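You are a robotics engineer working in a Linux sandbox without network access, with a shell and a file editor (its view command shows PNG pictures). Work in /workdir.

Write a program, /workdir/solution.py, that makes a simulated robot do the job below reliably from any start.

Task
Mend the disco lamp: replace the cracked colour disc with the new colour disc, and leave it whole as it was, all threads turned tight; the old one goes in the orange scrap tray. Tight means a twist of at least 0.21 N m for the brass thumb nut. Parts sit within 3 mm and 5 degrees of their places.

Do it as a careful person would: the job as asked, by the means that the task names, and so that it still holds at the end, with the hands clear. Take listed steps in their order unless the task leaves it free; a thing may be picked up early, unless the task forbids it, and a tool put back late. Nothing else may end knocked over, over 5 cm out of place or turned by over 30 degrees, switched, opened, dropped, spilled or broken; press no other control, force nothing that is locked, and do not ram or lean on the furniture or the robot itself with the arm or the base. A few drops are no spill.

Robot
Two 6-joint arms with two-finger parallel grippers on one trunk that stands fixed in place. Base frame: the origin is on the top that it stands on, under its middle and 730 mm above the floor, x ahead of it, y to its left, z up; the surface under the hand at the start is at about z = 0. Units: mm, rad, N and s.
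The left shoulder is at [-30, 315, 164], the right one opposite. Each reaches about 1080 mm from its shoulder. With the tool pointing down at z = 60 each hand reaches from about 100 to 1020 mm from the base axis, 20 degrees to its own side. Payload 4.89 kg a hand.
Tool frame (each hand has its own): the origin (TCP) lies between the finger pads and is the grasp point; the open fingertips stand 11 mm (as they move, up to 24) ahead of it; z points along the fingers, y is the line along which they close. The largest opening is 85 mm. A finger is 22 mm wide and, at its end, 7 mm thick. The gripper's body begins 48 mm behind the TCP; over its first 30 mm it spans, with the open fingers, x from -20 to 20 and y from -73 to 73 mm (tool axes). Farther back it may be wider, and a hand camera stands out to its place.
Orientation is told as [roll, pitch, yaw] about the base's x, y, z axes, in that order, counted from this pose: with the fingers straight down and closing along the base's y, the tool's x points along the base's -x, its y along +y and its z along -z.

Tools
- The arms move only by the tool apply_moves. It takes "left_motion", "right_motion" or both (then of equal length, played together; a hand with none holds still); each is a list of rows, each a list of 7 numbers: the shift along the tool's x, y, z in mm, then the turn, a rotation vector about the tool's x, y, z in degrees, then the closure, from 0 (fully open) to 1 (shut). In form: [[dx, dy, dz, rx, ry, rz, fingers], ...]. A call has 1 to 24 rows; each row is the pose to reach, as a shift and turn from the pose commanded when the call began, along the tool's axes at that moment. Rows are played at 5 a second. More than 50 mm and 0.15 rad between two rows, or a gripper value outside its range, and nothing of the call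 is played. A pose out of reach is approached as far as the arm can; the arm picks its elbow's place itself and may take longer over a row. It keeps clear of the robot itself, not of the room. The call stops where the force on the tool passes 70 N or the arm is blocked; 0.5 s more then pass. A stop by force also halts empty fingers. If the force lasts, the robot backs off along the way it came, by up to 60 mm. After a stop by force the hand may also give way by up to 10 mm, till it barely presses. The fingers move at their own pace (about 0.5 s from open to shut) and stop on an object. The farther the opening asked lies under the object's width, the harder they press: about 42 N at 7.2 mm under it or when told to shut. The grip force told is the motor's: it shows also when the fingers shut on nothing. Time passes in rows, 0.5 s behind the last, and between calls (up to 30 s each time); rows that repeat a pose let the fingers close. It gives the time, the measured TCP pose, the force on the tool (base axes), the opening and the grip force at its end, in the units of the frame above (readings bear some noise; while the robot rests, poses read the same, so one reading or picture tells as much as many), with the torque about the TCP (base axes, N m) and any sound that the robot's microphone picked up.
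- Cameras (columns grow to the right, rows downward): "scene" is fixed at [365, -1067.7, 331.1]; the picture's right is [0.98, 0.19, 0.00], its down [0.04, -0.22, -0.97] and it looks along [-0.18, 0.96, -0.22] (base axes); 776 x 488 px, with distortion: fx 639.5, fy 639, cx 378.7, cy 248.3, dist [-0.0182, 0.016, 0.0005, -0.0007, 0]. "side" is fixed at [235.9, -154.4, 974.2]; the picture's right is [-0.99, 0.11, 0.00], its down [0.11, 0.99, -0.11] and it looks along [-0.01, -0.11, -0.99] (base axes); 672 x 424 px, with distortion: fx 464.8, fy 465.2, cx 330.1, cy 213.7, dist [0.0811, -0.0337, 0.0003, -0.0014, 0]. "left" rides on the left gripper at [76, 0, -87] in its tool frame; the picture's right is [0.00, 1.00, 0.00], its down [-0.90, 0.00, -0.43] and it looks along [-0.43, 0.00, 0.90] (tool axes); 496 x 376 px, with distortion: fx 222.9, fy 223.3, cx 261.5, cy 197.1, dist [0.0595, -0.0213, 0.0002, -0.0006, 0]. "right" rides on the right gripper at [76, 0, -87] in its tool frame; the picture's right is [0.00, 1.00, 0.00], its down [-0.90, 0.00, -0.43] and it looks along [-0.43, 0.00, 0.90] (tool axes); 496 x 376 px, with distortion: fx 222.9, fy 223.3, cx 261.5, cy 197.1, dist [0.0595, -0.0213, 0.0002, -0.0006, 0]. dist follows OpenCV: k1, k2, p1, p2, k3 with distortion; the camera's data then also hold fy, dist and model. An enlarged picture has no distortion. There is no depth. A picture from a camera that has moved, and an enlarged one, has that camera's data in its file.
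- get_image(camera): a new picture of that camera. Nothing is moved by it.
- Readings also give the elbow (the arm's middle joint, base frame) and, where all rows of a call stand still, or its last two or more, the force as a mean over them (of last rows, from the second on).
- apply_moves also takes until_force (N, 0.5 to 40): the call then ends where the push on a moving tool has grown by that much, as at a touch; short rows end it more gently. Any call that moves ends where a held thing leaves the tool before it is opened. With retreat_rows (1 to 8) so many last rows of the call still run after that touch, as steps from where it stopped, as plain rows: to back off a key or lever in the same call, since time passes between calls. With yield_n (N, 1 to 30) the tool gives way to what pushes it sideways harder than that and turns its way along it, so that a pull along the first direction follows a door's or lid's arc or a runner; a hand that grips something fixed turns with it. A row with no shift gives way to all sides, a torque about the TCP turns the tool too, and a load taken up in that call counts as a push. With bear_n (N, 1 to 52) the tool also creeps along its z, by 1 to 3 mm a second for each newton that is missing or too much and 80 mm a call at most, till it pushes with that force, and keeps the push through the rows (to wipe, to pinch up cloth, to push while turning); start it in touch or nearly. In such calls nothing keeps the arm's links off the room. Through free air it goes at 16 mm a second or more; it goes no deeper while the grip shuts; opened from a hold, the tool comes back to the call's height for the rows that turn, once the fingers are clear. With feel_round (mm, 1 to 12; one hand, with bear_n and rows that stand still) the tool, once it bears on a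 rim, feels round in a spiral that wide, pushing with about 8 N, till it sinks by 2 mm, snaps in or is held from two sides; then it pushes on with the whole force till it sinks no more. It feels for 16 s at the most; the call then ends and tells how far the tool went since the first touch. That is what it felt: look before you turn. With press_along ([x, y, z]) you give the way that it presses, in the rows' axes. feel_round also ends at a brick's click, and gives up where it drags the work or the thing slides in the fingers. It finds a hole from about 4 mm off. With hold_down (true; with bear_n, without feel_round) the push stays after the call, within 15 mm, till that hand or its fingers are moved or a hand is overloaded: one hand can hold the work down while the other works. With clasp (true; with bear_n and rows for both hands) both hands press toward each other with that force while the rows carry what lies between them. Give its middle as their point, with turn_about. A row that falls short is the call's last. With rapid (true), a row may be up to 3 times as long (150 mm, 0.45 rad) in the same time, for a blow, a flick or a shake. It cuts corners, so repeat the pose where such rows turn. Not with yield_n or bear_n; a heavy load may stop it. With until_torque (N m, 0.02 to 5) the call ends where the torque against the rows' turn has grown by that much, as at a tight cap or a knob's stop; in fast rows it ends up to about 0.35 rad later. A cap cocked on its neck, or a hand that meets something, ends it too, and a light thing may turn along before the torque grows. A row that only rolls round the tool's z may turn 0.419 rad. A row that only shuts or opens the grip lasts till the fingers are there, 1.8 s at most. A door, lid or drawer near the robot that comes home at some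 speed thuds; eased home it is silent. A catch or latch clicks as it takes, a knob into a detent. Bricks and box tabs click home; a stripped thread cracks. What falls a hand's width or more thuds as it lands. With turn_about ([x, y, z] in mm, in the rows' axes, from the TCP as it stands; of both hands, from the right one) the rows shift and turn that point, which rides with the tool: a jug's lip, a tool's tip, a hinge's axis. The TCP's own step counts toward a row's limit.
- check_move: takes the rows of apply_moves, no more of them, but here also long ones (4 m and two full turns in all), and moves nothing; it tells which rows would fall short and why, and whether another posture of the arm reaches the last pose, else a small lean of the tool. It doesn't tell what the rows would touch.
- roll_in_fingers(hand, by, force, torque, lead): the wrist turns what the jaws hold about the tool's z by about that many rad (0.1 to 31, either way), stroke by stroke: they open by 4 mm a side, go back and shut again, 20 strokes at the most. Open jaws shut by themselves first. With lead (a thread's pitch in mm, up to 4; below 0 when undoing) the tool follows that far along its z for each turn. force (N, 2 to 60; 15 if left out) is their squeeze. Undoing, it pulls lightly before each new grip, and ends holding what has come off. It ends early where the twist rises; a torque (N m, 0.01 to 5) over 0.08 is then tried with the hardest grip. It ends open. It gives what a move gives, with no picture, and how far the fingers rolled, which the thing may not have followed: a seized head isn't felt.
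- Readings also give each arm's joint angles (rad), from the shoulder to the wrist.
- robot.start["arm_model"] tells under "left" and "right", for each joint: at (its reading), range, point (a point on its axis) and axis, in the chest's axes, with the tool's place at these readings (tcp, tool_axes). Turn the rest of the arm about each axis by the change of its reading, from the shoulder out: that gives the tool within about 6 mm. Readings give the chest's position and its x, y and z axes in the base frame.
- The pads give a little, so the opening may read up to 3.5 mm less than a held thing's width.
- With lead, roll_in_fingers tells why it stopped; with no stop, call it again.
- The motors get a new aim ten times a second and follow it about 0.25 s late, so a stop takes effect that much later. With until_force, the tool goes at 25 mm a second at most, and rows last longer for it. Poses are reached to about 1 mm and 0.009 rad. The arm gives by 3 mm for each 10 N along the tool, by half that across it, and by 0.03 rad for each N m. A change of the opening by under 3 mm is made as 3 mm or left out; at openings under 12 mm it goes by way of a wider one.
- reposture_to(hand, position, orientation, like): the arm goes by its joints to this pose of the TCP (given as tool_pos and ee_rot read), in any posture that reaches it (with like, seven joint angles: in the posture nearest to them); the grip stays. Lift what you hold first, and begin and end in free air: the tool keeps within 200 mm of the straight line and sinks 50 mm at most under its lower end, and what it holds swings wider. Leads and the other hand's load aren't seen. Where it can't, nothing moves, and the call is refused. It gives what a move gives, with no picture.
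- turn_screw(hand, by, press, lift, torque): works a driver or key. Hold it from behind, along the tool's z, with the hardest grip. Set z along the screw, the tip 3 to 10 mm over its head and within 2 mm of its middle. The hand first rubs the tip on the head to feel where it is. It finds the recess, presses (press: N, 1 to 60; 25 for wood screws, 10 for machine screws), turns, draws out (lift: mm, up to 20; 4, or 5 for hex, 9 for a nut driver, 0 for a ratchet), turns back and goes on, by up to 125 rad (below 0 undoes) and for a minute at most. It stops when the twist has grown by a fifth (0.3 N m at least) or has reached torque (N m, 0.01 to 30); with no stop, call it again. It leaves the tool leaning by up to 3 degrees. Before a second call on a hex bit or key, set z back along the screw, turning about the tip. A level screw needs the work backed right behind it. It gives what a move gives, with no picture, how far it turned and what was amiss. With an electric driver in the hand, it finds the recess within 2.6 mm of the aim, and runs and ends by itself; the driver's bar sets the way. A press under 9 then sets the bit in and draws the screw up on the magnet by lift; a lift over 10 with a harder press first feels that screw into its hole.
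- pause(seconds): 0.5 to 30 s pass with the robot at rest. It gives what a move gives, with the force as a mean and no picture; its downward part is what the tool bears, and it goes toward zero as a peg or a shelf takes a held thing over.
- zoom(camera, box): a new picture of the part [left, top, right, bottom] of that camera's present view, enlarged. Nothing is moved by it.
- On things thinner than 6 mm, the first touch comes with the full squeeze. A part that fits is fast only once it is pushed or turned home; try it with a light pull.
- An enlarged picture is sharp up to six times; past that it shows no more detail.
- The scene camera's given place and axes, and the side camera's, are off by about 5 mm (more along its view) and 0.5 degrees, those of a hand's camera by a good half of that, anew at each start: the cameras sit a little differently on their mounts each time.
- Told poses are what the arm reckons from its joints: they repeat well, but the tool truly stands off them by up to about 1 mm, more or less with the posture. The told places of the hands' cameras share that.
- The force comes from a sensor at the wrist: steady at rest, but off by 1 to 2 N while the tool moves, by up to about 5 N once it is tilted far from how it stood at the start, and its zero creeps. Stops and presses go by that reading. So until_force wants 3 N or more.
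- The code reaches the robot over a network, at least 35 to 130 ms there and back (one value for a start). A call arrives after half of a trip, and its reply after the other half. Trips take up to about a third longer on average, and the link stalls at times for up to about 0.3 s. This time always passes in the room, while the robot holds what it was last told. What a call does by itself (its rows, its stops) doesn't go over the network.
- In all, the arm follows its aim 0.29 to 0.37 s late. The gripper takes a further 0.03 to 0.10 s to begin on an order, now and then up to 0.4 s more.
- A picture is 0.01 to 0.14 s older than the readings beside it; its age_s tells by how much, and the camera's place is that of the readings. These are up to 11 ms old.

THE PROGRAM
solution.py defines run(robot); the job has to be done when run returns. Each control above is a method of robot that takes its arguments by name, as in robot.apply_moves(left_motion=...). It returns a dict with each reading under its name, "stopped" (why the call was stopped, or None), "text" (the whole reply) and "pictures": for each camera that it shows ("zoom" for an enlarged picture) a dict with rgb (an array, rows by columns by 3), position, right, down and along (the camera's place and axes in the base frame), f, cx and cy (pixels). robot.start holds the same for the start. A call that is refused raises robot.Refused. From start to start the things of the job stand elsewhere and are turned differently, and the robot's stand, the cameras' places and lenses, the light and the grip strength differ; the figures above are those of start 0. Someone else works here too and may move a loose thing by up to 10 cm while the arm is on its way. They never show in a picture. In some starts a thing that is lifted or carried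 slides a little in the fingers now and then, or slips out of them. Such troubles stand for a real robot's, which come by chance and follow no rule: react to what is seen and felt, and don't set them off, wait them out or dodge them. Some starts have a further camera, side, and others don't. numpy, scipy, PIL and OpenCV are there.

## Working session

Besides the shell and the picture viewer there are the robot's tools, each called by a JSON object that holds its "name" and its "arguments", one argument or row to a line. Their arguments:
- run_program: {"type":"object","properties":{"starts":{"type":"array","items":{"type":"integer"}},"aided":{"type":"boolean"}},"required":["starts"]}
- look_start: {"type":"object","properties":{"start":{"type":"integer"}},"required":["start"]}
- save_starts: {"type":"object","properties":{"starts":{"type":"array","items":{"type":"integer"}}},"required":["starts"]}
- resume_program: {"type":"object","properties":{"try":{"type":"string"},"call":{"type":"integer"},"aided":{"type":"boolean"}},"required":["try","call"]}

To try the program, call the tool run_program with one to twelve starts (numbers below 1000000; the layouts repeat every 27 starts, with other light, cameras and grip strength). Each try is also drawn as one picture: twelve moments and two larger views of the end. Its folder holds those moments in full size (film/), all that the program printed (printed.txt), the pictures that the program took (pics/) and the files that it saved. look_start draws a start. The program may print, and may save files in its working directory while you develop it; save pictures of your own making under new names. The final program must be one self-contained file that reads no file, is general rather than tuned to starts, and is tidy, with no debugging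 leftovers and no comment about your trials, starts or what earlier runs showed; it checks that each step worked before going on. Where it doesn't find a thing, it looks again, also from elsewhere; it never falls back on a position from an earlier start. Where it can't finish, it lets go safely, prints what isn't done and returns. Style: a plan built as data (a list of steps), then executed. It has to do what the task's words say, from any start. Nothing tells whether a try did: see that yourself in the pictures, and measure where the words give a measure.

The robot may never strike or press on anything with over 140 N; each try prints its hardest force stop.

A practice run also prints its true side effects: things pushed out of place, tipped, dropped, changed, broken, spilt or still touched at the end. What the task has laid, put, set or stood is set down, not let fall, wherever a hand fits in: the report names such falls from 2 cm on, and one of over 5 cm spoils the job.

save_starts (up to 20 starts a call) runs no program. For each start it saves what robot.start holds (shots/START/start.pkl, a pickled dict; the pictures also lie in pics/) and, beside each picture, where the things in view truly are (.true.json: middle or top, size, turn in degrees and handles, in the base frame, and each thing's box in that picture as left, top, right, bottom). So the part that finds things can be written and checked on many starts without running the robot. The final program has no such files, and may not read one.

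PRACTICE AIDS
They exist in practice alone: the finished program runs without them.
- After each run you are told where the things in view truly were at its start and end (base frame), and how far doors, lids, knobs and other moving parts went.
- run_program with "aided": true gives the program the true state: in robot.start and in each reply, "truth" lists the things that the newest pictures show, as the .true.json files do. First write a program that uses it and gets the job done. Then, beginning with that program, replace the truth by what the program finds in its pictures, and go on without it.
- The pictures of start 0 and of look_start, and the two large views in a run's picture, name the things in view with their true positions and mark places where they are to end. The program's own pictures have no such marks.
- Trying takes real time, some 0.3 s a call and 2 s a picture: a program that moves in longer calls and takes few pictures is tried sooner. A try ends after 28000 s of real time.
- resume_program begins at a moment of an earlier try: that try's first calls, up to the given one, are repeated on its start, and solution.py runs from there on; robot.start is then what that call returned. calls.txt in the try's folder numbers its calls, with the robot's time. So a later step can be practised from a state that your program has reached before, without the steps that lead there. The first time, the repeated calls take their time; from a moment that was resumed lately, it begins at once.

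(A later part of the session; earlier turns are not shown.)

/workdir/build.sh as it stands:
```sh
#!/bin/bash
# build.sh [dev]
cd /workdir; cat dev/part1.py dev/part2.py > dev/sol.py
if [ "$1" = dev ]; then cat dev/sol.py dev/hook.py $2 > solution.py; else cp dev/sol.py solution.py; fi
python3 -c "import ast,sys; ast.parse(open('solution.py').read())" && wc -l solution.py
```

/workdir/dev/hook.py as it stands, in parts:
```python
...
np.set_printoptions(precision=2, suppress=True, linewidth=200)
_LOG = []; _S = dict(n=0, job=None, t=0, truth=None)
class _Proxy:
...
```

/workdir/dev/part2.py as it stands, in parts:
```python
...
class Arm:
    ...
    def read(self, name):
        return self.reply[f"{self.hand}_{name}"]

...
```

```bash
cd /workdir && for s in 28 33; do awk '/^== fit cap/,/^== fit dome/' runs/016_start$s/printed.txt | cut -c1-175 | head -32; echo; done; for d in runs/016_*; do awk '/^== fit new disc/,/^== fit cap/' $d/printed.txt | grep -A1 "find/approach" | grep rings | cut -c1-150| sed "s/^/${d: -2}/"; done
```

```text
== fit cap call 189 fix [ 0.09 -1.05  2.26  0.06  0.02  0.01] lamp (array([ 261.45, -260.14]), -45.11)
191 402s find/approach/travel [ 512.3 -365.1   96.8] [ 0.  0. 45.] F [0.  0.2 0.8] T 0.02 w 29.7
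     192 rings6x1 [ 512.1  -364.72   25.  ] d [-0.2  -0.26  0.  ] ax [0. 0.] q0.91 [true red spindle cap [512.0, -365.0] z[9.0, 25.0] tilt 0]
194 403s fit/take/reach_for [ 512.5 -365.2   96.4] [ 0. -0. 45.] F [ 0.1 -0.7  1.3] T 0.01 w 29.7
195 406s fit/take/reach_for [ 512.5 -365.2   36.7] [ 0.  0. 45.] F [0.2 0.2 0.9] T 0.0 w 29.7
196 407s fit/take/close_on [ 512.5 -365.2   36.6] [ 0. -0. 45.] F [ 0.4 -0.3  1.1] T 0.0 w 0.0
fit cap: the fingers missed the cap
197 408s let_go [ 512.5 -365.2   36.6] [ 0. -0. 45.] F [0.2 0.2 1.1] T 0.0 w 9.9
198 410s let_go [ 512.2 -365.    96.2] [ 0. -0. 45.] F [-0.6  0.2  1.3] T 0.01 w 9.9
199 411s let_go [ 512.2 -365.    96.4] [  0.  -0. -10.] F [0.  0.2 0.1] T -0.03 w 9.9
200 415s survey/travel [ 332.  -189.2  329.5] [-0. -0. 45.] F [ 0.4 -0.5  1.4] T 0.01 w 9.9
     201 block lamp [ 261.45 -260.14   54.  ] -45.1 c0.71
     201 block orange [ 405.45 -413.14   22.  ] 40.0 c0.63
203 420s find/approach/travel [ 511.5 -365.7   96.3] [-0.  0. 45.] F [-0.2  0.1  0.8] T 0.01 w 29.9
     204 rings6x1 [ 519.3  -354.32   25.  ] d [ 7.2 10.4  0. ] ax [0. 0.] q0.01 [true brass thumb nut [489.0, -312.0] z[9.0, 27.0] tilt 0]
     204 rings6x95 [ 516.1  -357.92   34.  ] d [4.  6.8 9. ] ax [0. 0.] q0.01 
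205 424s find/survey/travel [ 332.5 -189.3  329.7] [-0.  0. 45.] F [ 0.4 -0.5  0.2] T 0.0 w 29.9
     206 block lamp [ 261.45 -260.14   54.  ] -45.1 c0.73
     206 block orange [ 405.45 -416.14   22.  ] 40.0 c0.63
209 430s find/approach/travel [ 448.3 -351.7   96.7] [ 0.  0. 45.] F [ 0.4 -0.5  1. ] T 0.0 w 29.9
     210 rings6x1 [ 449.82 -350.54   25.  ] d [1.25 0.95 0.  ] ax [0. 0.] q0.93 [true red spindle cap [450.0, -351.0] z[9.0, 25.0] tilt 0]
212 431s fit/take/reach_for [ 449.4 -349.9   95.2] [ 0.  0. 45.] F [-0.4 -0.6  0.8] T 0.0 w 29.9
213 434s fit/take/reach_for [ 449.5 -349.9   35.4] [ 0.  0. 45.] F [0.  0.8 0.9] T 0.02 w 29.9
214 435s fit/take/close_on [ 449.5 -349.9   35.4] [ 0.  0. 45.] F [-0.1  0.9  0.5] T 0.01 w 14.7
215 438s fit/take/lift [ 450.1 -349.7   95.4] [ 0.  0. 45.] F [-0.4  0.5  0.3] T 0.01 w 14.7
216 441s fit/measure_lamp/travel [ 325.4 -196.4  167.3] [ 0.  0. 45.] F [-0.4 -0.2  0.5] T 0.01 w 14.7
     217 rings2x1 [ 309.74 -308.33   77.  ] d [ 0.3  -0.01  0.  ] ax [0. 0.] q0.88 [true new colour disc [261.0, -261.0] z[62.0, 80.0] tilt 0]
     218 rings2x1 [ 213.68 -211.93   77.  ] d [0.22 0.04 0.  ] ax [0. 0.] q1.00 [true new colour disc [261.0, -261.0] z[62.0, 80.0] tilt 0]
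219 443s fit/bring/travel [ 261.5 -259.1  166.8] [ 0.  0. 45.] F [0.  0.3 0.4] T 0.0 w 14.7
     220 rings6x1 [ 261.46 -258.44  156.4 ] d [-0.36  1.3   0.  ] ax [-0.  0.] q0.86 [true red spindle cap [261.0, -260.0] z[141.0, 158.0] tilt 0]
221 444s fit/bring [ 261.6 -260.2  166.7] [ 0.  0. 45.] F [0.1 0.6 0.3] T 0.01 w 14.7
222 449s fit/lower [ 262.2 -260.3  106.4] [ 0. -0. 45.] F [ 0.6 -0.4 -0.9] T 0.01 w 14.7 heard: snap stopped in row 23 (right hand): the force on the tool changed by as mu

== fit cap call 189 fix [ 1.59 -0.37 -0.54 -0.12 -0.12 -0.07] lamp (array([ 262.5 , -261.05]), -44.6)
191 401s find/approach/travel [ 528.  -350.5   95.9] [-0.  0. 45.] F [ 0.8  0.  -0.4] T 0.0 w 29.7
     192 rings6x1 [ 527.8  -350.49   25.  ] d [-0.04 -0.2   0.  ] ax [0. 0.] q0.94 [true red spindle cap [527.0, -350.0] z[9.0, 25.0] tilt 0]
194 402s fit/take/reach_for [ 527.8 -350.3   96.1] [-0.  0. 45.] F [ 0.8  0.2 -0.1] T 0.0 w 29.7
195 405s fit/take/reach_for [ 527.9 -350.4   35.5] [-0.  0. 45.] F [-0.1 -0.1 -0.7] T 0.02 w 29.7
196 406s fit/take/close_on [ 527.9 -350.5   35.5] [ 0. -0. 45.] F [ 0.2 -0.6 -0.5] T 0.01 w 0.0
fit cap: the fingers missed the cap
197 408s let_go [ 527.9 -350.5   35.5] [ 0. -0. 45.] F [ 0.3 -0.6 -0.3] T 0.01 w 9.9
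198 409s let_go [ 527.7 -350.3   96.2] [ 0. -0. 45.] F [ 0.5  0.3 -1.9] T -0.02 w 9.9
199 410s let_go [ 527.6 -350.3   96.2] [ 0. -0. -8.] F [ 0.2 -0.3 -1.5] T 0.0 w 9.9
200 414s survey/travel [ 332.5 -189.8  329.8] [ 0. -0. 45.] F [-0.3 -0.9 -0.2] T -0.01 w 9.9
     201 block lamp [ 262.5  -263.05   54.  ] -44.6 c0.72
     201 block orange [ 406.5  -414.05   22.  ] 50.0 c0.64
203 418s find/approach/travel [ 528.  -350.4   96.3] [ 0. -0. 45.] F [-0.5 -0.2 -0.6] T 0.0 w 30.0
     204 rings6x1 [ 528.69 -356.08   25.  ] d [ 0.89 -5.6   0.  ] ax [0. 0.] q0.01 [true red spindle cap [482.0, -379.0] z[9.0, 25.0] tilt 0]
     204 rings6x95 [ 530.83 -353.01   16.69] d [ 3.04 -2.52 -8.31] ax [-8.6  5. ] q0.01 
205 424s find/survey/travel [ 333.  -189.8  330. ] [ 0. -0. 45.] F [ 0.7 -0.8 -1.3] T 0.01 w 30.0
     206 block lamp [ 262.5  -263.05   54.  ] -44.6 c0.67
     206 block orange [ 406.5  -414.05   22.  ] 50.0 c0.63
209 428s find/approach/travel [ 481.9 -377.6   96. ] [ 0. -0. 45.] F [ 0.3 -0.4 -0.4] T 0.0 w 30.0
     210 rings6x1 [ 482.   -378.78   25.  ] d [ 0.08 -0.94  0.  ] ax [0. 0.] q0.95 [true red spindle cap [482.0, -379.0] z[9.0, 25.0] tilt 0]
212 430s fit/take/reach_for [ 482.5 -378.7   96.2] [ 0. -0. 45.] F [ 0.   0.  -0.6] T -0.01 w 30.0
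213 433s fit/take/reach_for [ 482.4 -378.9   36.3] [ 0. -0. 45.] F [ 0.2  0.1 -0.5] T 0.0 w 30.0
214 434s fit/take/close_on [ 482.4 -378.9   36.2] [ 0. -0. 46.] F [ 0.6 -0.2 -0.7] T 0.01 w 14.9
215 437s fit/take/lift [ 481.9 -378.4   95.5] [ 0. -0. 46.] F [ 0.5  0.1 -0.6] T -0.02 w 14.9
216 440s fit/measure_lamp/travel [ 325.7 -197.   167.5] [-0.  0. 46.] F [ 0.7 -0.4  0.1] T -0.01 w 14.9
     217 rings2x1 [ 311.01 -308.79   77.  ] d [0.09 0.01 0.  ] ax [0. 0.] q0.86 [true new colour disc [262.0, -262.0] z[62.0, 80.0] tilt 0]
     218 rings2x1 [ 214.2  -213.39   77.  ] d [ 0.11 -0.09  0.  ] ax [0. 0.] q1.00 [true new colour disc [262.0, -262.0] z[62.0, 80.0] tilt 0]
219 442s fit/bring/travel [ 262.9 -261.1  167.9] [ 0. -0. 45.] F [ 0.4 -0.5 -0.4] T 0.01 w 14.9
     220 rings6x1 [ 263.03 -260.64  156.7 ] d [ 0.54  0.35 -0.  ] ax [0. 0.] q0.83 [true red spindle cap [262.0, -261.0] z[141.0, 157.0] tilt 0]
     220 rings6x36 [ 263.06 -260.61  156.68] d [ 0.57  0.37 -0.02] ax [0.4 0.5] q0.86 
221 443s fit/bring [ 261.9 -261.3  168.1] [ 0. -0. 45.] F [ 0.4 -0.6 -0.6] T -0.01 w 14.9

28     173 rings3.4x1 [182.31 -94.48  27.  ] d [ 0.23 -1.09  0.  ] ax [0. 0.] q0.88 [true new colour disc [182.0, -95.0] z[9.0, 27.0] tilt 0]
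29     173 rings3.4x1 [ 156.37 -138.52   27.  ] d [-0.23  1.43  0.  ] ax [0. 0.] q0.86 [true new colour disc [156.0, -139.0] z[9.0, 27.0] tilt 0]
30     173 rings3.4x1 [ 116.08 -156.16   27.  ] d [2.46 2.41 0.  ] ax [0. 0.] q0.20 [true new colour disc [114.0, -157.0] z[9.0, 36.0] tilt 10]
30     183 rings3.4x1 [ 114.5  -157.93   30.8 ] d [-0.08 -0.31 -0.05] ax [ -0.  -10.1] q0.89 [true new colour disc [114.0, -157.0] z[9.0, 36.0] tilt 10]
31     173 rings3.4x1 [290.03 271.4   27.  ] d [ 1.08 -0.63  0.  ] ax [0. 0.] q0.85 [true new colour disc [289.0, 271.0] z[9.0, 27.0] tilt 0]
32     173 rings3.4x1 [ 121.38 -162.33   27.  ] d [-0.61  0.7   0.  ] ax [0. 0.] q0.85 [true new colour disc [122.0, -162.0] z[9.0, 27.0] tilt 0]
33     173 rings3.4x1 [ 131.08 -156.49   27.  ] d [0.16 0.53 0.  ] ax [0. 0.] q0.83 [true new colour disc [130.0, -157.0] z[9.0, 27.0] tilt 0]
35     182 rings3.4x1 [197.99 273.36  27.  ] d [-0.15  0.89  0.  ] ax [0. 0.] q0.88 [true new colour disc [200.0, 274.0] z[9.0, 27.0] tilt 0]
36     173 rings3.4x1 [ 105.26 -174.13   27.  ] d [0.48 0.38 0.  ] ax [0. 0.] q0.82 [true new colour disc [104.0, -174.0] z[9.0, 27.0] tilt 0]
37     180 rings3.4x1 [200.77 240.94  27.  ] d [-0.26  0.83  0.  ] ax [0. 0.] q0.77 [true new colour disc [201.0, 241.0] z[9.0, 27.0] tilt 0]
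38     173 rings3.4x1 [  89.38 -163.83   27.  ] d [-0.52  0.43  0.  ] ax [0. 0.] q0.85 [true new colour disc [90.0, -164.0] z[9.0, 27.0] tilt 0]
40     173 rings3.4x1 [ 114.53 -155.21   27.  ] d [2.8  1.63 0.  ] ax [0. 0.] q0.21 [true new colour disc [114.0, -155.0] z[7.0, 38.0] tilt 11]
40     183 rings3.4x1 [ 113.11 -156.7    30.84] d [0.03 0.06 0.01] ax [  0.  -10.9] q0.89 [true new colour disc [114.0, -155.0] z[7.0, 38.0] tilt 11]
43     173 rings3.4x1 [ 263.05 -252.2    72.  ] d [-1.96 10.41  0.  ] ax [0. 0.] q0.16 [true purple dome guard [331.0, -165.0] z[9.0, 87.0] tilt 0]
43     176 rings3.4x1 [ 145.73 -109.42   27.  ] d [3.07 0.73 0.  ] ax [0. 0.] q0.26 [true new colour disc [142.0, -111.0] z[7.0, 37.0] tilt 10]
43     179 rings3.4x1 [ 144.98 -110.6    30.58] d [ 0.3  -0.08 -0.04] ax [9.2 3.3] q0.96 [true new colour disc [142.0, -111.0] z[7.0, 37.0] tilt 10]
```

```bash
cd /workdir && python3 - <<'E'
import re,glob,collections,numpy as np
for d in sorted(glob.glob('runs/016_*')):
    step=None; who=None; out=[]
    for l in open(d+'/printed.txt'):
        if l.startswith('=='): step=' '.join(l.split(' call')[0].split()[1:])
        elif l[0].isdigit(): who=l.split()[2].split('/'); who=[w for w in who if w!='travel'][-1]
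        m=re.match(r'\s+(\d+) rings([\d.]+)x1 \[(.*?)\] d \[(.*?)\] ax \[(.*?)\] q([\d.]+) \[true (.*?) \[.*z\[(.*?), (.*?)\] tilt (\d+)',l)
        if m and who=='bring' and 'guard' not in step and 'dome' not in step:
            z=float(m[3].split()[2]); dz=float(m[9])-z
            out.append('%.0f/%s'%(dz,m[10]))
    print(d[-2:],*out)
    print('    lower:', [ (l.split()[0], re.search(r'\[(.*?)\]',l)[1].split()[2]) for l in open(d+'/printed.txt') if 'fit/lower' in l])
E
```

```text
28 -1/0 -1/0 0/0 -0/0 -0/0 2/0 0/0 1/2
    lower: [('185', '91.3'), ('222', '106.4'), ('248', '86.8'), ('268', '147.2'), ('287', '106.9'), ('288', '102.1'), ('347', '103.')]
29 -1/0 0/0 1/0 -0/0 -0/0 1/2 -1/0 0/0
    lower: [('185', '91.7'), ('204', '107.9'), ('230', '87.7'), ('250', '147.6'), ('269', '103.3'), ('330', '103.')]
30 -1/0 -0/0 -1/0 -1/0 1/1 0/0 0/0 -0/1
    lower: [('202', '92.3'), ('221', '107.9'), ('247', '87.3'), ('267', '147.4'), ('286', '103.3'), ('343', '103.3')]
31 -0/0 -1/0 -0/0 -0/0 0/0 1/0 -0/0 -0/0
    lower: [('185', '91.5'), ('204', '109.2'), ('230', '86.4'), ('250', '146.9'), ('269', '103.1'), ('325', '108.7'), ('326', '103.')]
32 -0/1 -0/0 -0/0 -0/0 1/0 0/0 -0/0 0/0
    lower: [('185', '91.6'), ('204', '108.9'), ('230', '86.4'), ('250', '147.1'), ('269', '102.8'), ('329', '102.5')]
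33 0/0 0/0 1/0 -0/0 1/1 0/0 -0/0 -0/0
    lower: [('185', '91.7'), ('222', '108.1'), ('248', '87.7'), ('268', '147.5'), ('287', '103.3'), ('349', '103.5')]
35 -1/0 -0/1 0/0 -1/0 0/1 1/0 1/0 0/0
    lower: [('203', '93.6'), ('222', '107.3'), ('248', '87.7'), ('268', '146.9'), ('287', '102.2'), ('343', '102.8')]
36 -1/0 -2/0 1/0 -0/0 0/0 2/0 1/0 1/1
    lower: [('185', '91.2'), ('204', '114.3'), ('205', '106.2'), ('231', '87.2'), ('251', '147.6'), ('270', '103.2'), ('326', '102.8')]
37 -0/0 -0/0 0/0 -0/0 -0/0 1/0 0/0 0/0
    lower: [('199', '120.4'), ('200', '93.8'), ('219', '107.3'), ('245', '86.7'), ('265', '147.1'), ('284', '107.7'), ('285', '102.8'), ('339', '108.2'), ('340', '102.6')]
38 0/0 0/1 -0/0 0/0 1/0 2/1 0/0 0/0
    lower: [('185', '91.2'), ('204', '114.9'), ('205', '107.2'), ('231', '86.7'), ('251', '147.2'), ('270', '103.4'), ('325', '103.3')]
40 0/1 0/1 0/0 1/0 0/0 1/0 -2/0 1/1
    lower: [('202', '93.3'), ('221', '107.9'), ('247', '86.8'), ('267', '147.4'), ('286', '104.7'), ('344', '102.8')]
43 -0/0 0/0 1/0 -0/0 2/1 -0/0 -0/0 -0/0
    lower: [('191', '118.3'), ('192', '90.9'), ('211', '109.6'), ('237', '86.4'), ('257', '147.1'), ('276', '103.6'), ('331', '103.2')]
```

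```bash
cd /workdir && python3 - <<'E'
s=open('dev/hook.py').read()
s=s.replace("_LOG = []; _S =","""_TR = open('trace.txt', 'w'); _print = print
def print(*a):
    _print(*a, file=_TR, flush=True)
    if _tb.extract_stack()[-2].name in ('perform', 'run'): _print(_S['n'], *a)
_LOG = []; _S =""")
open('dev/hook.py','w').write(s)
E
./build.sh dev
```

```text
1005 solution.py
```

{"name": "run_program", "arguments": {
  "starts": [39,41,42,54,55,56,58,59,61,62,64,66],
  "aided": true
}}

```text
start 39: the program ran to its end; ended at 795 s after 411 calls; force stops 0; side effects: none; picture: runs/017_start39/film.png
truly, at the start (base frame, mm): new colour disc middle [166.0, -81.0, 18.0], turned -153.0 degrees; prism dome middle [262.0, -262.0, 85.0], turned -45.0 degrees; purple dome guard middle [262.0, -262.0, 100.0], turned -45.0 degrees; red spindle cap middle [262.0, -262.0, 89.0], turned -45.0 degrees; brass thumb nut middle [214.0, -214.0, 74.0], turned -45.0 degrees; brass thumb nut middle [310.0, -310.0, 74.0], turned -45.0 degrees; cracked colour disc middle [262.0, -262.0, 71.0], turned -45.0 degrees; disco scrap top [407.0, -414.0, 13.0], turned -45.0 degrees; disco lamp leaflet middle [440.0, 8.0, 133.0], turned -45.0 degrees; disco lamp housing middle [262.0, -262.0, 50.0], turned -45.0 degrees; disco lamp board middle [297.0, -226.0, 15.0], turned -45.0 degrees; orange scrap tray middle [407.0, -414.0, 20.0], turned -45.0 degrees
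truly, at the end (base frame, mm): new colour disc middle [262.0, -264.0, 71.0], turned -155.0 degrees; prism dome middle [262.0, -264.0, 85.0], turned -45.0 degrees; purple dome guard middle [262.0, -264.0, 100.0], turned -45.0 degrees; red spindle cap middle [262.0, -264.0, 89.0], turned -45.0 degrees; brass thumb nut middle [214.0, -216.0, 74.0], turned -151.0 degrees; brass thumb nut middle [310.0, -312.0, 74.0], turned -112.0 degrees; cracked colour disc middle [411.0, -415.0, 22.0], turned -52.0 degrees; disco scrap top [408.0, -414.0, 13.0], turned -45.0 degrees; disco lamp housing middle [262.0, -264.0, 50.0], turned -45.0 degrees; disco lamp board middle [298.0, -227.0, 15.0], turned -45.0 degrees; disco lamp leaflet middle [440.0, 8.0, 133.0], turned -45.0 degrees; orange scrap tray middle [408.0, -414.0, 20.0], turned -45.0 degrees
411 The lamp is mended.

start 41: the program ran to its end; ended at 777 s after 401 calls; force stops 0; side effects: none; picture: runs/017_start41/film.png
truly, at the start (base frame, mm): new colour disc middle [215.0, -78.0, 18.0], turned 46.0 degrees; prism dome middle [262.0, -262.0, 85.0], turned -45.0 degrees; purple dome guard middle [262.0, -262.0, 100.0], turned -45.0 degrees; red spindle cap middle [262.0, -262.0, 89.0], turned -45.0 degrees; brass thumb nut middle [214.0, -214.0, 74.0], turned -45.0 degrees; brass thumb nut middle [310.0, -310.0, 74.0], turned -45.0 degrees; cracked colour disc middle [262.0, -262.0, 71.0], turned -45.0 degrees; disco scrap top [407.0, -414.0, 13.0], turned -45.0 degrees; orange scrap tray middle [407.0, -414.0, 20.0], turned -45.0 degrees; disco lamp leaflet middle [430.0, 11.0, 133.0], turned -39.0 degrees; disco lamp housing middle [262.0, -262.0, 50.0], turned -45.0 degrees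; disco lamp board middle [297.0, -226.0, 15.0], turned -45.0 degrees
truly, at the end (base frame, mm): new colour disc middle [261.0, -262.0, 71.0], turned 46.0 degrees; prism dome middle [261.0, -262.0, 85.0], turned -45.0 degrees; purple dome guard middle [261.0, -262.0, 100.0], turned -45.0 degrees; red spindle cap middle [261.0, -261.0, 89.0], turned -45.0 degrees; brass thumb nut middle [212.0, -214.0, 74.0], turned -125.0 degrees; brass thumb nut middle [309.0, -309.0, 74.0], turned -110.0 degrees; cracked colour disc middle [409.0, -414.0, 22.0], turned -45.0 degrees; disco scrap top [407.0, -413.0, 13.0], turned -45.0 degrees; disco lamp housing middle [261.0, -261.0, 50.0], turned -45.0 degrees; disco lamp board middle [297.0, -226.0, 15.0], turned -45.0 degrees; disco lamp leaflet middle [430.0, 11.0, 133.0], turned -39.0 degrees; orange scrap tray middle [407.0, -413.0, 20.0], turned -45.0 degrees
401 The lamp is mended.

start 42: the program ran to its end; ended at 791 s after 397 calls; force stops 0; side effects: none; picture: runs/017_start42/film.png
truly, at the start (base frame, mm): new colour disc middle [289.0, 286.0, 18.0], turned -34.0 degrees; prism dome middle [250.0, 80.0, 85.0], turned -90.0 degrees; purple dome guard middle [250.0, 80.0, 100.0], turned -90.0 degrees; red spindle cap middle [250.0, 80.0, 89.0], turned -90.0 degrees; brass thumb nut middle [250.0, 148.0, 74.0], turned -90.0 degrees; brass thumb nut middle [250.0, 12.0, 74.0], turned -90.0 degrees; cracked colour disc middle [250.0, 80.0, 71.0], turned -90.0 degrees; disco scrap top [245.0, -130.0, 13.0], turned -90.0 degrees; disco lamp leaflet middle [585.0, 148.0, 133.0], turned -81.0 degrees; disco lamp board middle [300.0, 80.0, 15.0], turned -90.0 degrees; disco lamp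 housing middle [250.0, 80.0, 50.0], turned -90.0 degrees; orange scrap tray middle [245.0, -130.0, 20.0], turned -90.0 degrees
truly, at the end (base frame, mm): new colour disc middle [250.0, 81.0, 71.0], turned -33.0 degrees; prism dome middle [250.0, 81.0, 85.0], turned -90.0 degrees; purple dome guard middle [250.0, 81.0, 100.0], turned -90.0 degrees; red spindle cap middle [250.0, 81.0, 89.0], turned -90.0 degrees; brass thumb nut middle [250.0, 149.0, 74.0], turned -153.0 degrees; brass thumb nut middle [250.0, 13.0, 74.0], turned -138.0 degrees; cracked colour disc middle [245.0, -134.0, 22.0], turned -90.0 degrees; disco scrap top [245.0, -129.0, 13.0], turned -90.0 degrees; disco lamp housing middle [250.0, 81.0, 50.0], turned -90.0 degrees; disco lamp board middle [300.0, 81.0, 15.0], turned -90.0 degrees; disco lamp leaflet middle [585.0, 148.0, 133.0], turned -81.0 degrees; orange scrap tray middle [245.0, -129.0, 20.0], turned -90.0 degrees
397 The lamp is mended.

start 54: the program ran to its end; ended at 820 s after 431 calls; force stops 0; side effects: none; picture: runs/017_start54/film.png
truly, at the start (base frame, mm): new colour disc middle [115.0, -168.0, 18.0], turned 166.0 degrees; prism dome middle [262.0, -262.0, 85.0], turned -45.0 degrees; purple dome guard middle [262.0, -262.0, 100.0], turned -45.0 degrees; red spindle cap middle [262.0, -262.0, 89.0], turned -45.0 degrees; brass thumb nut middle [214.0, -214.0, 74.0], turned -45.0 degrees; brass thumb nut middle [310.0, -310.0, 74.0], turned -45.0 degrees; cracked colour disc middle [262.0, -262.0, 71.0], turned -45.0 degrees; disco scrap top [407.0, -414.0, 13.0], turned -45.0 degrees; disco lamp leaflet middle [461.0, -15.0, 133.0], turned -42.0 degrees; orange scrap tray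 middle [407.0, -414.0, 20.0], turned -45.0 degrees
truly, at the end (base frame, mm): new colour disc middle [262.0, -264.0, 71.0], turned 165.0 degrees; prism dome middle [263.0, -263.0, 85.0], turned -45.0 degrees; purple dome guard middle [262.0, -264.0, 100.0], turned -45.0 degrees; red spindle cap middle [262.0, -263.0, 89.0], turned -45.0 degrees; brass thumb nut middle [213.0, -215.0, 74.0], turned -126.0 degrees; brass thumb nut middle [310.0, -311.0, 74.0], turned -88.0 degrees; cracked colour disc middle [410.0, -418.0, 22.0], turned -45.0 degrees; disco scrap top [408.0, -414.0, 13.0], turned -45.0 degrees; disco lamp housing middle [262.0, -263.0, 50.0], turned -45.0 degrees; disco lamp leaflet middle [461.0, -15.0, 133.0], turned -42.0 degrees; disco lamp board middle [298.0, -227.0, 15.0], turned -45.0 degrees; orange scrap tray middle [408.0, -414.0, 20.0], turned -45.0 degrees
333 fit right nut: stopped in row 9 (right hand): the held thing left the tool; the commanded pose is now the measured one
431 The lamp is mended.

start 55: the program ran to its end; ended at 932 s after 518 calls; force stops 0; side effects: none; picture: runs/017_start55/film.png
truly, at the start (base frame, mm): new colour disc middle [182.0, -95.0, 18.0], turned -52.0 degrees; prism dome middle [262.0, -262.0, 85.0], turned -45.0 degrees; purple dome guard middle [262.0, -262.0, 100.0], turned -45.0 degrees; red spindle cap middle [262.0, -262.0, 89.0], turned -45.0 degrees; brass thumb nut middle [214.0, -214.0, 74.0], turned -45.0 degrees; brass thumb nut middle [310.0, -310.0, 74.0], turned -45.0 degrees; cracked colour disc middle [262.0, -262.0, 71.0], turned -45.0 degrees; disco scrap top [407.0, -414.0, 13.0], turned -45.0 degrees; disco lamp leaflet middle [486.0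, 4.0, 133.0], turned -53.0 degrees; orange scrap tray middle [407.0, -414.0, 20.0], turned -45.0 degrees; disco lamp board middle [297.0, -226.0, 15.0], turned -45.0 degrees; disco lamp housing middle [262.0, -262.0, 50.0], turned -45.0 degrees
truly, at the end (base frame, mm): new colour disc middle [263.0, -260.0, 71.0], turned -53.0 degrees; prism dome middle [264.0, -260.0, 85.0], turned -45.0 degrees; purple dome guard middle [263.0, -261.0, 100.0], turned -45.0 degrees; red spindle cap middle [263.0, -261.0, 89.0], turned -45.0 degrees; brass thumb nut middle [215.0, -212.0, 74.0], turned 167.0 degrees; brass thumb nut middle [489.0, -306.0, 20.0], turned -67.0 degrees; cracked colour disc middle [410.0, -414.0, 22.0], turned -45.0 degrees; disco scrap top [408.0, -413.0, 13.0], turned -45.0 degrees; orange scrap tray middle [408.0, -413.0, 20.0], turned -45.0 degrees; disco lamp board middle [299.0, -226.0, 15.0], turned -45.0 degrees; disco lamp housing middle [263.0, -261.0, 50.0], turned -45.0 degrees; disco lamp leaflet middle [486.0, 4.0, 133.0], turned -53.0 degrees
339 fit right nut: stopped in row 11 (right hand): the held thing left the tool; the commanded pose is now the measured one
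383 fit right nut: the right nut is not found
427 fit right nut: the right nut is not found
474 fit right nut: the right nut is not found
515 fit right nut: the right nut is not found
518 Not done: fit right nut; tighten right nut; scrap cracked disc; inspect

start 56: the program ran to its end; ended at 745 s after 396 calls; force stops 0; side effects: none; picture: runs/017_start56/film.png
truly, at the start (base frame, mm): new colour disc middle [156.0, -139.0, 18.0], turned 170.0 degrees; prism dome middle [262.0, -262.0, 85.0], turned -45.0 degrees; purple dome guard middle [262.0, -262.0, 100.0], turned -45.0 degrees; red spindle cap middle [262.0, -262.0, 89.0], turned -45.0 degrees; brass thumb nut middle [214.0, -214.0, 74.0], turned -45.0 degrees; brass thumb nut middle [310.0, -310.0, 74.0], turned -45.0 degrees; cracked colour disc middle [262.0, -262.0, 71.0], turned -45.0 degrees; disco scrap top [407.0, -414.0, 13.0], turned -45.0 degrees; disco lamp leaflet middle [453.0, 1.0, 133.0], turned -44.0 degrees; orange scrap tray middle [407.0, -414.0, 20.0], turned -45.0 degrees; disco lamp housing middle [262.0, -262.0, 50.0], turned -45.0 degrees; disco lamp board middle [297.0, -226.0, 15.0], turned -45.0 degrees
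truly, at the end (base frame, mm): new colour disc middle [260.0, -262.0, 71.0], turned 170.0 degrees; prism dome middle [261.0, -262.0, 85.0], turned -45.0 degrees; purple dome guard middle [260.0, -263.0, 100.0], turned -45.0 degrees; red spindle cap middle [260.0, -262.0, 89.0], turned -24.0 degrees; brass thumb nut middle [212.0, -215.0, 74.0], turned -110.0 degrees; brass thumb nut middle [309.0, -310.0, 74.0], turned -113.0 degrees; cracked colour disc middle [409.0, -417.0, 22.0], turned -45.0 degrees; disco scrap top [407.0, -414.0, 13.0], turned -45.0 degrees; disco lamp housing middle [260.0, -262.0, 50.0], turned -45.0 degrees; disco lamp board middle [298.0, -226.0, 15.0], turned -45.0 degrees; disco lamp leaflet middle [453.0, 1.0, 133.0], turned -44.0 degrees; orange scrap tray middle [407.0, -414.0, 20.0], turned -45.0 degrees
396 The lamp is mended.

start 58: the program ran to its end; ended at 832 s after 442 calls; force stops 0; side effects: none; picture: runs/017_start58/film.png
truly, at the start (base frame, mm): new colour disc middle [289.0, 271.0, 18.0], turned -71.0 degrees; prism dome middle [250.0, 80.0, 85.0], turned -90.0 degrees; purple dome guard middle [250.0, 80.0, 100.0], turned -90.0 degrees; red spindle cap middle [250.0, 80.0, 89.0], turned -90.0 degrees; brass thumb nut middle [250.0, 148.0, 74.0], turned -90.0 degrees; brass thumb nut middle [250.0, 12.0, 74.0], turned -90.0 degrees; cracked colour disc middle [250.0, 80.0, 71.0], turned -90.0 degrees; disco scrap top [245.0, -130.0, 13.0], turned -90.0 degrees; disco lamp leaflet middle [593.0, 186.0, 133.0], turned -81.0 degrees; disco lamp board middle [300.0, 80.0, 15.0], turned -90.0 degrees; disco lamp housing middle [250.0, 80.0, 50.0], turned -90.0 degrees; orange scrap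 tray middle [245.0, -130.0, 20.0], turned -90.0 degrees
truly, at the end (base frame, mm): new colour disc middle [249.0, 80.0, 71.0], turned -70.0 degrees; prism dome middle [248.0, 80.0, 85.0], turned -90.0 degrees; purple dome guard middle [249.0, 80.0, 100.0], turned -90.0 degrees; red spindle cap middle [249.0, 80.0, 89.0], turned -90.0 degrees; brass thumb nut middle [249.0, 148.0, 74.0], turned -157.0 degrees; brass thumb nut middle [248.0, 12.0, 74.0], turned -157.0 degrees; cracked colour disc middle [244.0, -133.0, 22.0], turned -90.0 degrees; disco scrap top [245.0, -131.0, 13.0], turned -90.0 degrees; disco lamp housing middle [249.0, 80.0, 50.0], turned -90.0 degrees; disco lamp board middle [300.0, 79.0, 15.0], turned -90.0 degrees; disco lamp leaflet middle [593.0, 186.0, 133.0], turned -81.0 degrees; orange scrap tray middle [245.0, -131.0, 20.0], turned -90.0 degrees
442 The lamp is mended.

start 59: the program ran to its end; ended at 776 s after 397 calls; force stops 0; side effects: none; picture: runs/017_start59/film.png
truly, at the start (base frame, mm): new colour disc middle [122.0, -163.0, 18.0], turned 148.0 degrees; prism dome middle [262.0, -262.0, 85.0], turned -45.0 degrees; purple dome guard middle [262.0, -262.0, 100.0], turned -45.0 degrees; red spindle cap middle [262.0, -262.0, 89.0], turned -45.0 degrees; brass thumb nut middle [214.0, -214.0, 74.0], turned -45.0 degrees; brass thumb nut middle [310.0, -310.0, 74.0], turned -45.0 degrees; cracked colour disc middle [262.0, -262.0, 71.0], turned -45.0 degrees; disco scrap top [407.0, -414.0, 13.0], turned -45.0 degrees; disco lamp leaflet middle [476.0, -12.0, 133.0], turned -51.0 degrees; orange scrap tray middle [407.0, -414.0, 20.0], turned -45.0 degrees; disco lamp housing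 middle [262.0, -262.0, 50.0], turned -45.0 degrees; disco lamp board middle [297.0, -226.0, 15.0], turned -45.0 degrees
truly, at the end (base frame, mm): new colour disc middle [261.0, -262.0, 71.0], turned 149.0 degrees; prism dome middle [261.0, -262.0, 85.0], turned -45.0 degrees; purple dome guard middle [261.0, -263.0, 100.0], turned -45.0 degrees; red spindle cap middle [261.0, -262.0, 89.0], turned -45.0 degrees; brass thumb nut middle [213.0, -214.0, 74.0], turned -111.0 degrees; brass thumb nut middle [309.0, -310.0, 74.0], turned -79.0 degrees; cracked colour disc middle [410.0, -417.0, 22.0], turned -45.0 degrees; disco scrap top [407.0, -414.0, 13.0], turned -45.0 degrees; disco lamp housing middle [261.0, -262.0, 50.0], turned -45.0 degrees; disco lamp board middle [297.0, -226.0, 15.0], turned -45.0 degrees; disco lamp leaflet middle [476.0, -12.0, 133.0], turned -51.0 degrees; orange scrap tray middle [407.0, -414.0, 20.0], turned -45.0 degrees
397 The lamp is mended.

start 61: the program ran to its end; ended at 752 s after 395 calls; force stops 0; side effects: none; picture: runs/017_start61/film.png
truly, at the start (base frame, mm): new colour disc middle [325.0, 284.0, 18.0], turned -15.0 degrees; prism dome middle [250.0, 80.0, 85.0], turned -90.0 degrees; purple dome guard middle [250.0, 80.0, 100.0], turned -90.0 degrees; red spindle cap middle [250.0, 80.0, 89.0], turned -90.0 degrees; brass thumb nut middle [250.0, 148.0, 74.0], turned -90.0 degrees; brass thumb nut middle [250.0, 12.0, 74.0], turned -90.0 degrees; cracked colour disc middle [250.0, 80.0, 71.0], turned -90.0 degrees; disco scrap top [245.0, -130.0, 13.0], turned -90.0 degrees; disco lamp leaflet middle [601.0, 154.0, 133.0], turned -87.0 degrees; disco lamp board middle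 [300.0, 80.0, 15.0], turned -90.0 degrees; disco lamp housing middle [250.0, 80.0, 50.0], turned -90.0 degrees; orange scrap tray middle [245.0, -130.0, 20.0], turned -90.0 degrees
truly, at the end (base frame, mm): new colour disc middle [249.0, 80.0, 71.0], turned -15.0 degrees; prism dome middle [249.0, 80.0, 85.0], turned -90.0 degrees; purple dome guard middle [248.0, 79.0, 100.0], turned -90.0 degrees; red spindle cap middle [248.0, 80.0, 89.0], turned -90.0 degrees; brass thumb nut middle [248.0, 148.0, 74.0], turned -154.0 degrees; brass thumb nut middle [248.0, 12.0, 74.0], turned -155.0 degrees; cracked colour disc middle [244.0, -134.0, 22.0], turned -90.0 degrees; disco scrap top [245.0, -130.0, 13.0], turned -90.0 degrees; disco lamp housing middle [248.0, 80.0, 50.0], turned -90.0 degrees; disco lamp board middle [300.0, 80.0, 15.0], turned -90.0 degrees; disco lamp leaflet middle [601.0, 154.0, 133.0], turned -87.0 degrees; orange scrap tray middle [245.0, -130.0, 20.0], turned -90.0 degrees
395 The lamp is mended.

start 62: the program ran to its end; ended at 770 s after 420 calls; force stops 0; side effects: none; picture: runs/017_start62/film.png
truly, at the start (base frame, mm): new colour disc middle [200.0, 274.0, 18.0], turned -170.0 degrees; prism dome middle [250.0, 80.0, 85.0], turned -90.0 degrees; purple dome guard middle [250.0, 80.0, 100.0], turned -90.0 degrees; red spindle cap middle [250.0, 80.0, 89.0], turned -90.0 degrees; brass thumb nut middle [250.0, 148.0, 74.0], turned -90.0 degrees; brass thumb nut middle [250.0, 12.0, 74.0], turned -90.0 degrees; cracked colour disc middle [250.0, 80.0, 71.0], turned -90.0 degrees; disco scrap top [245.0, -130.0, 13.0], turned -90.0 degrees; disco lamp leaflet middle [586.0, 190.0, 133.0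], turned -80.0 degrees; disco lamp board middle [300.0, 80.0, 15.0], turned -90.0 degrees; disco lamp housing middle [250.0, 80.0, 50.0], turned -90.0 degrees; orange scrap tray middle [245.0, -130.0, 20.0], turned -90.0 degrees
truly, at the end (base frame, mm): new colour disc middle [249.0, 82.0, 71.0], turned -140.0 degrees; prism dome middle [250.0, 82.0, 85.0], turned -91.0 degrees; purple dome guard middle [250.0, 81.0, 100.0], turned -90.0 degrees; red spindle cap middle [250.0, 82.0, 89.0], turned -92.0 degrees; brass thumb nut middle [250.0, 150.0, 74.0], turned -157.0 degrees; brass thumb nut middle [249.0, 14.0, 74.0], turned -159.0 degrees; cracked colour disc middle [224.0, -111.0, 22.0], turned -90.0 degrees; disco scrap top [245.0, -129.0, 13.0], turned -90.0 degrees; disco lamp housing middle [250.0, 82.0, 50.0], turned -90.0 degrees; disco lamp board middle [300.0, 81.0, 15.0], turned -90.0 degrees; disco lamp leaflet middle [586.0, 190.0, 133.0], turned -80.0 degrees; orange scrap tray middle [245.0, -129.0, 20.0], turned -90.0 degrees
420 The lamp is mended.

start 64: the program ran to its end; ended at 773 s after 430 calls; force stops 0; side effects: none; picture: runs/017_start64/film.png
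truly, at the start (base frame, mm): new colour disc middle [201.0, 241.0, 18.0], turned -24.0 degrees; prism dome middle [250.0, 80.0, 85.0], turned -90.0 degrees; purple dome guard middle [250.0, 80.0, 100.0], turned -90.0 degrees; red spindle cap middle [250.0, 80.0, 89.0], turned -90.0 degrees; brass thumb nut middle [250.0, 148.0, 74.0], turned -90.0 degrees; brass thumb nut middle [250.0, 12.0, 74.0], turned -90.0 degrees; cracked colour disc middle [250.0, 80.0, 71.0], turned -90.0 degrees; disco scrap top [245.0, -130.0, 13.0], turned -90.0 degrees; disco lamp leaflet middle [601.0, 111.0, 133.0], turned -84.0 degrees; disco lamp board middle [300.0, 80.0, 15.0], turned -90.0 degrees; disco lamp housing middle [250.0, 80.0, 50.0], turned -90.0 degrees; orange scrap tray middle [245.0, -130.0, 20.0], turned -90.0 degrees
truly, at the end (base frame, mm): new colour disc middle [249.0, 79.0, 71.0], turned -24.0 degrees; prism dome middle [249.0, 79.0, 85.0], turned -90.0 degrees; purple dome guard middle [249.0, 79.0, 100.0], turned -90.0 degrees; red spindle cap middle [249.0, 80.0, 89.0], turned -83.0 degrees; brass thumb nut middle [249.0, 148.0, 74.0], turned -154.0 degrees; brass thumb nut middle [249.0, 12.0, 74.0], turned -159.0 degrees; cracked colour disc middle [244.0, -134.0, 22.0], turned -90.0 degrees; disco scrap top [244.0, -130.0, 13.0], turned -90.0 degrees; disco lamp housing middle [249.0, 80.0, 50.0], turned -90.0 degrees; disco lamp board middle [300.0, 80.0, 15.0], turned -90.0 degrees; disco lamp leaflet middle [601.0, 111.0, 133.0], turned -84.0 degrees; orange scrap tray middle [244.0, -130.0, 20.0], turned -90.0 degrees
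210 fit cap: the fingers missed the cap
430 The lamp is mended.

start 66: the program ran to its end; ended at 784 s after 407 calls; force stops 0; side effects: none; picture: runs/017_start66/film.png
truly, at the start (base frame, mm): new colour disc middle [166.0, -81.0, 18.0], turned -153.0 degrees; prism dome middle [262.0, -262.0, 85.0], turned -45.0 degrees; purple dome guard middle [262.0, -262.0, 100.0], turned -45.0 degrees; red spindle cap middle [262.0, -262.0, 89.0], turned -45.0 degrees; brass thumb nut middle [214.0, -214.0, 74.0], turned -45.0 degrees; brass thumb nut middle [310.0, -310.0, 74.0], turned -45.0 degrees; cracked colour disc middle [262.0, -262.0, 71.0], turned -45.0 degrees; disco scrap top [407.0, -414.0, 13.0], turned -45.0 degrees; disco lamp leaflet middle [440.0, 8.0, 133.0], turned -45.0 degrees; orange scrap tray middle [407.0, -414.0, 20.0], turned -45.0 degrees; disco lamp housing middle [262.0, -262.0, 50.0], turned -45.0 degrees; disco lamp board middle [297.0, -226.0, 15.0], turned -45.0 degrees
truly, at the end (base frame, mm): new colour disc middle [262.0, -262.0, 71.0], turned -154.0 degrees; prism dome middle [262.0, -261.0, 85.0], turned -44.0 degrees; purple dome guard middle [261.0, -262.0, 100.0], turned -45.0 degrees; red spindle cap middle [262.0, -261.0, 89.0], turned -45.0 degrees; brass thumb nut middle [213.0, -214.0, 74.0], turned -110.0 degrees; brass thumb nut middle [310.0, -309.0, 74.0], turned -89.0 degrees; cracked colour disc middle [409.0, -418.0, 22.0], turned -44.0 degrees; disco scrap top [408.0, -413.0, 13.0], turned -45.0 degrees; disco lamp housing middle [262.0, -261.0, 50.0], turned -44.0 degrees; disco lamp board middle [298.0, -226.0, 15.0], turned -45.0 degrees; disco lamp leaflet middle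 [440.0, 8.0, 133.0], turned -45.0 degrees; orange scrap tray middle [408.0, -413.0, 20.0], turned -45.0 degrees
407 The lamp is mended.
```

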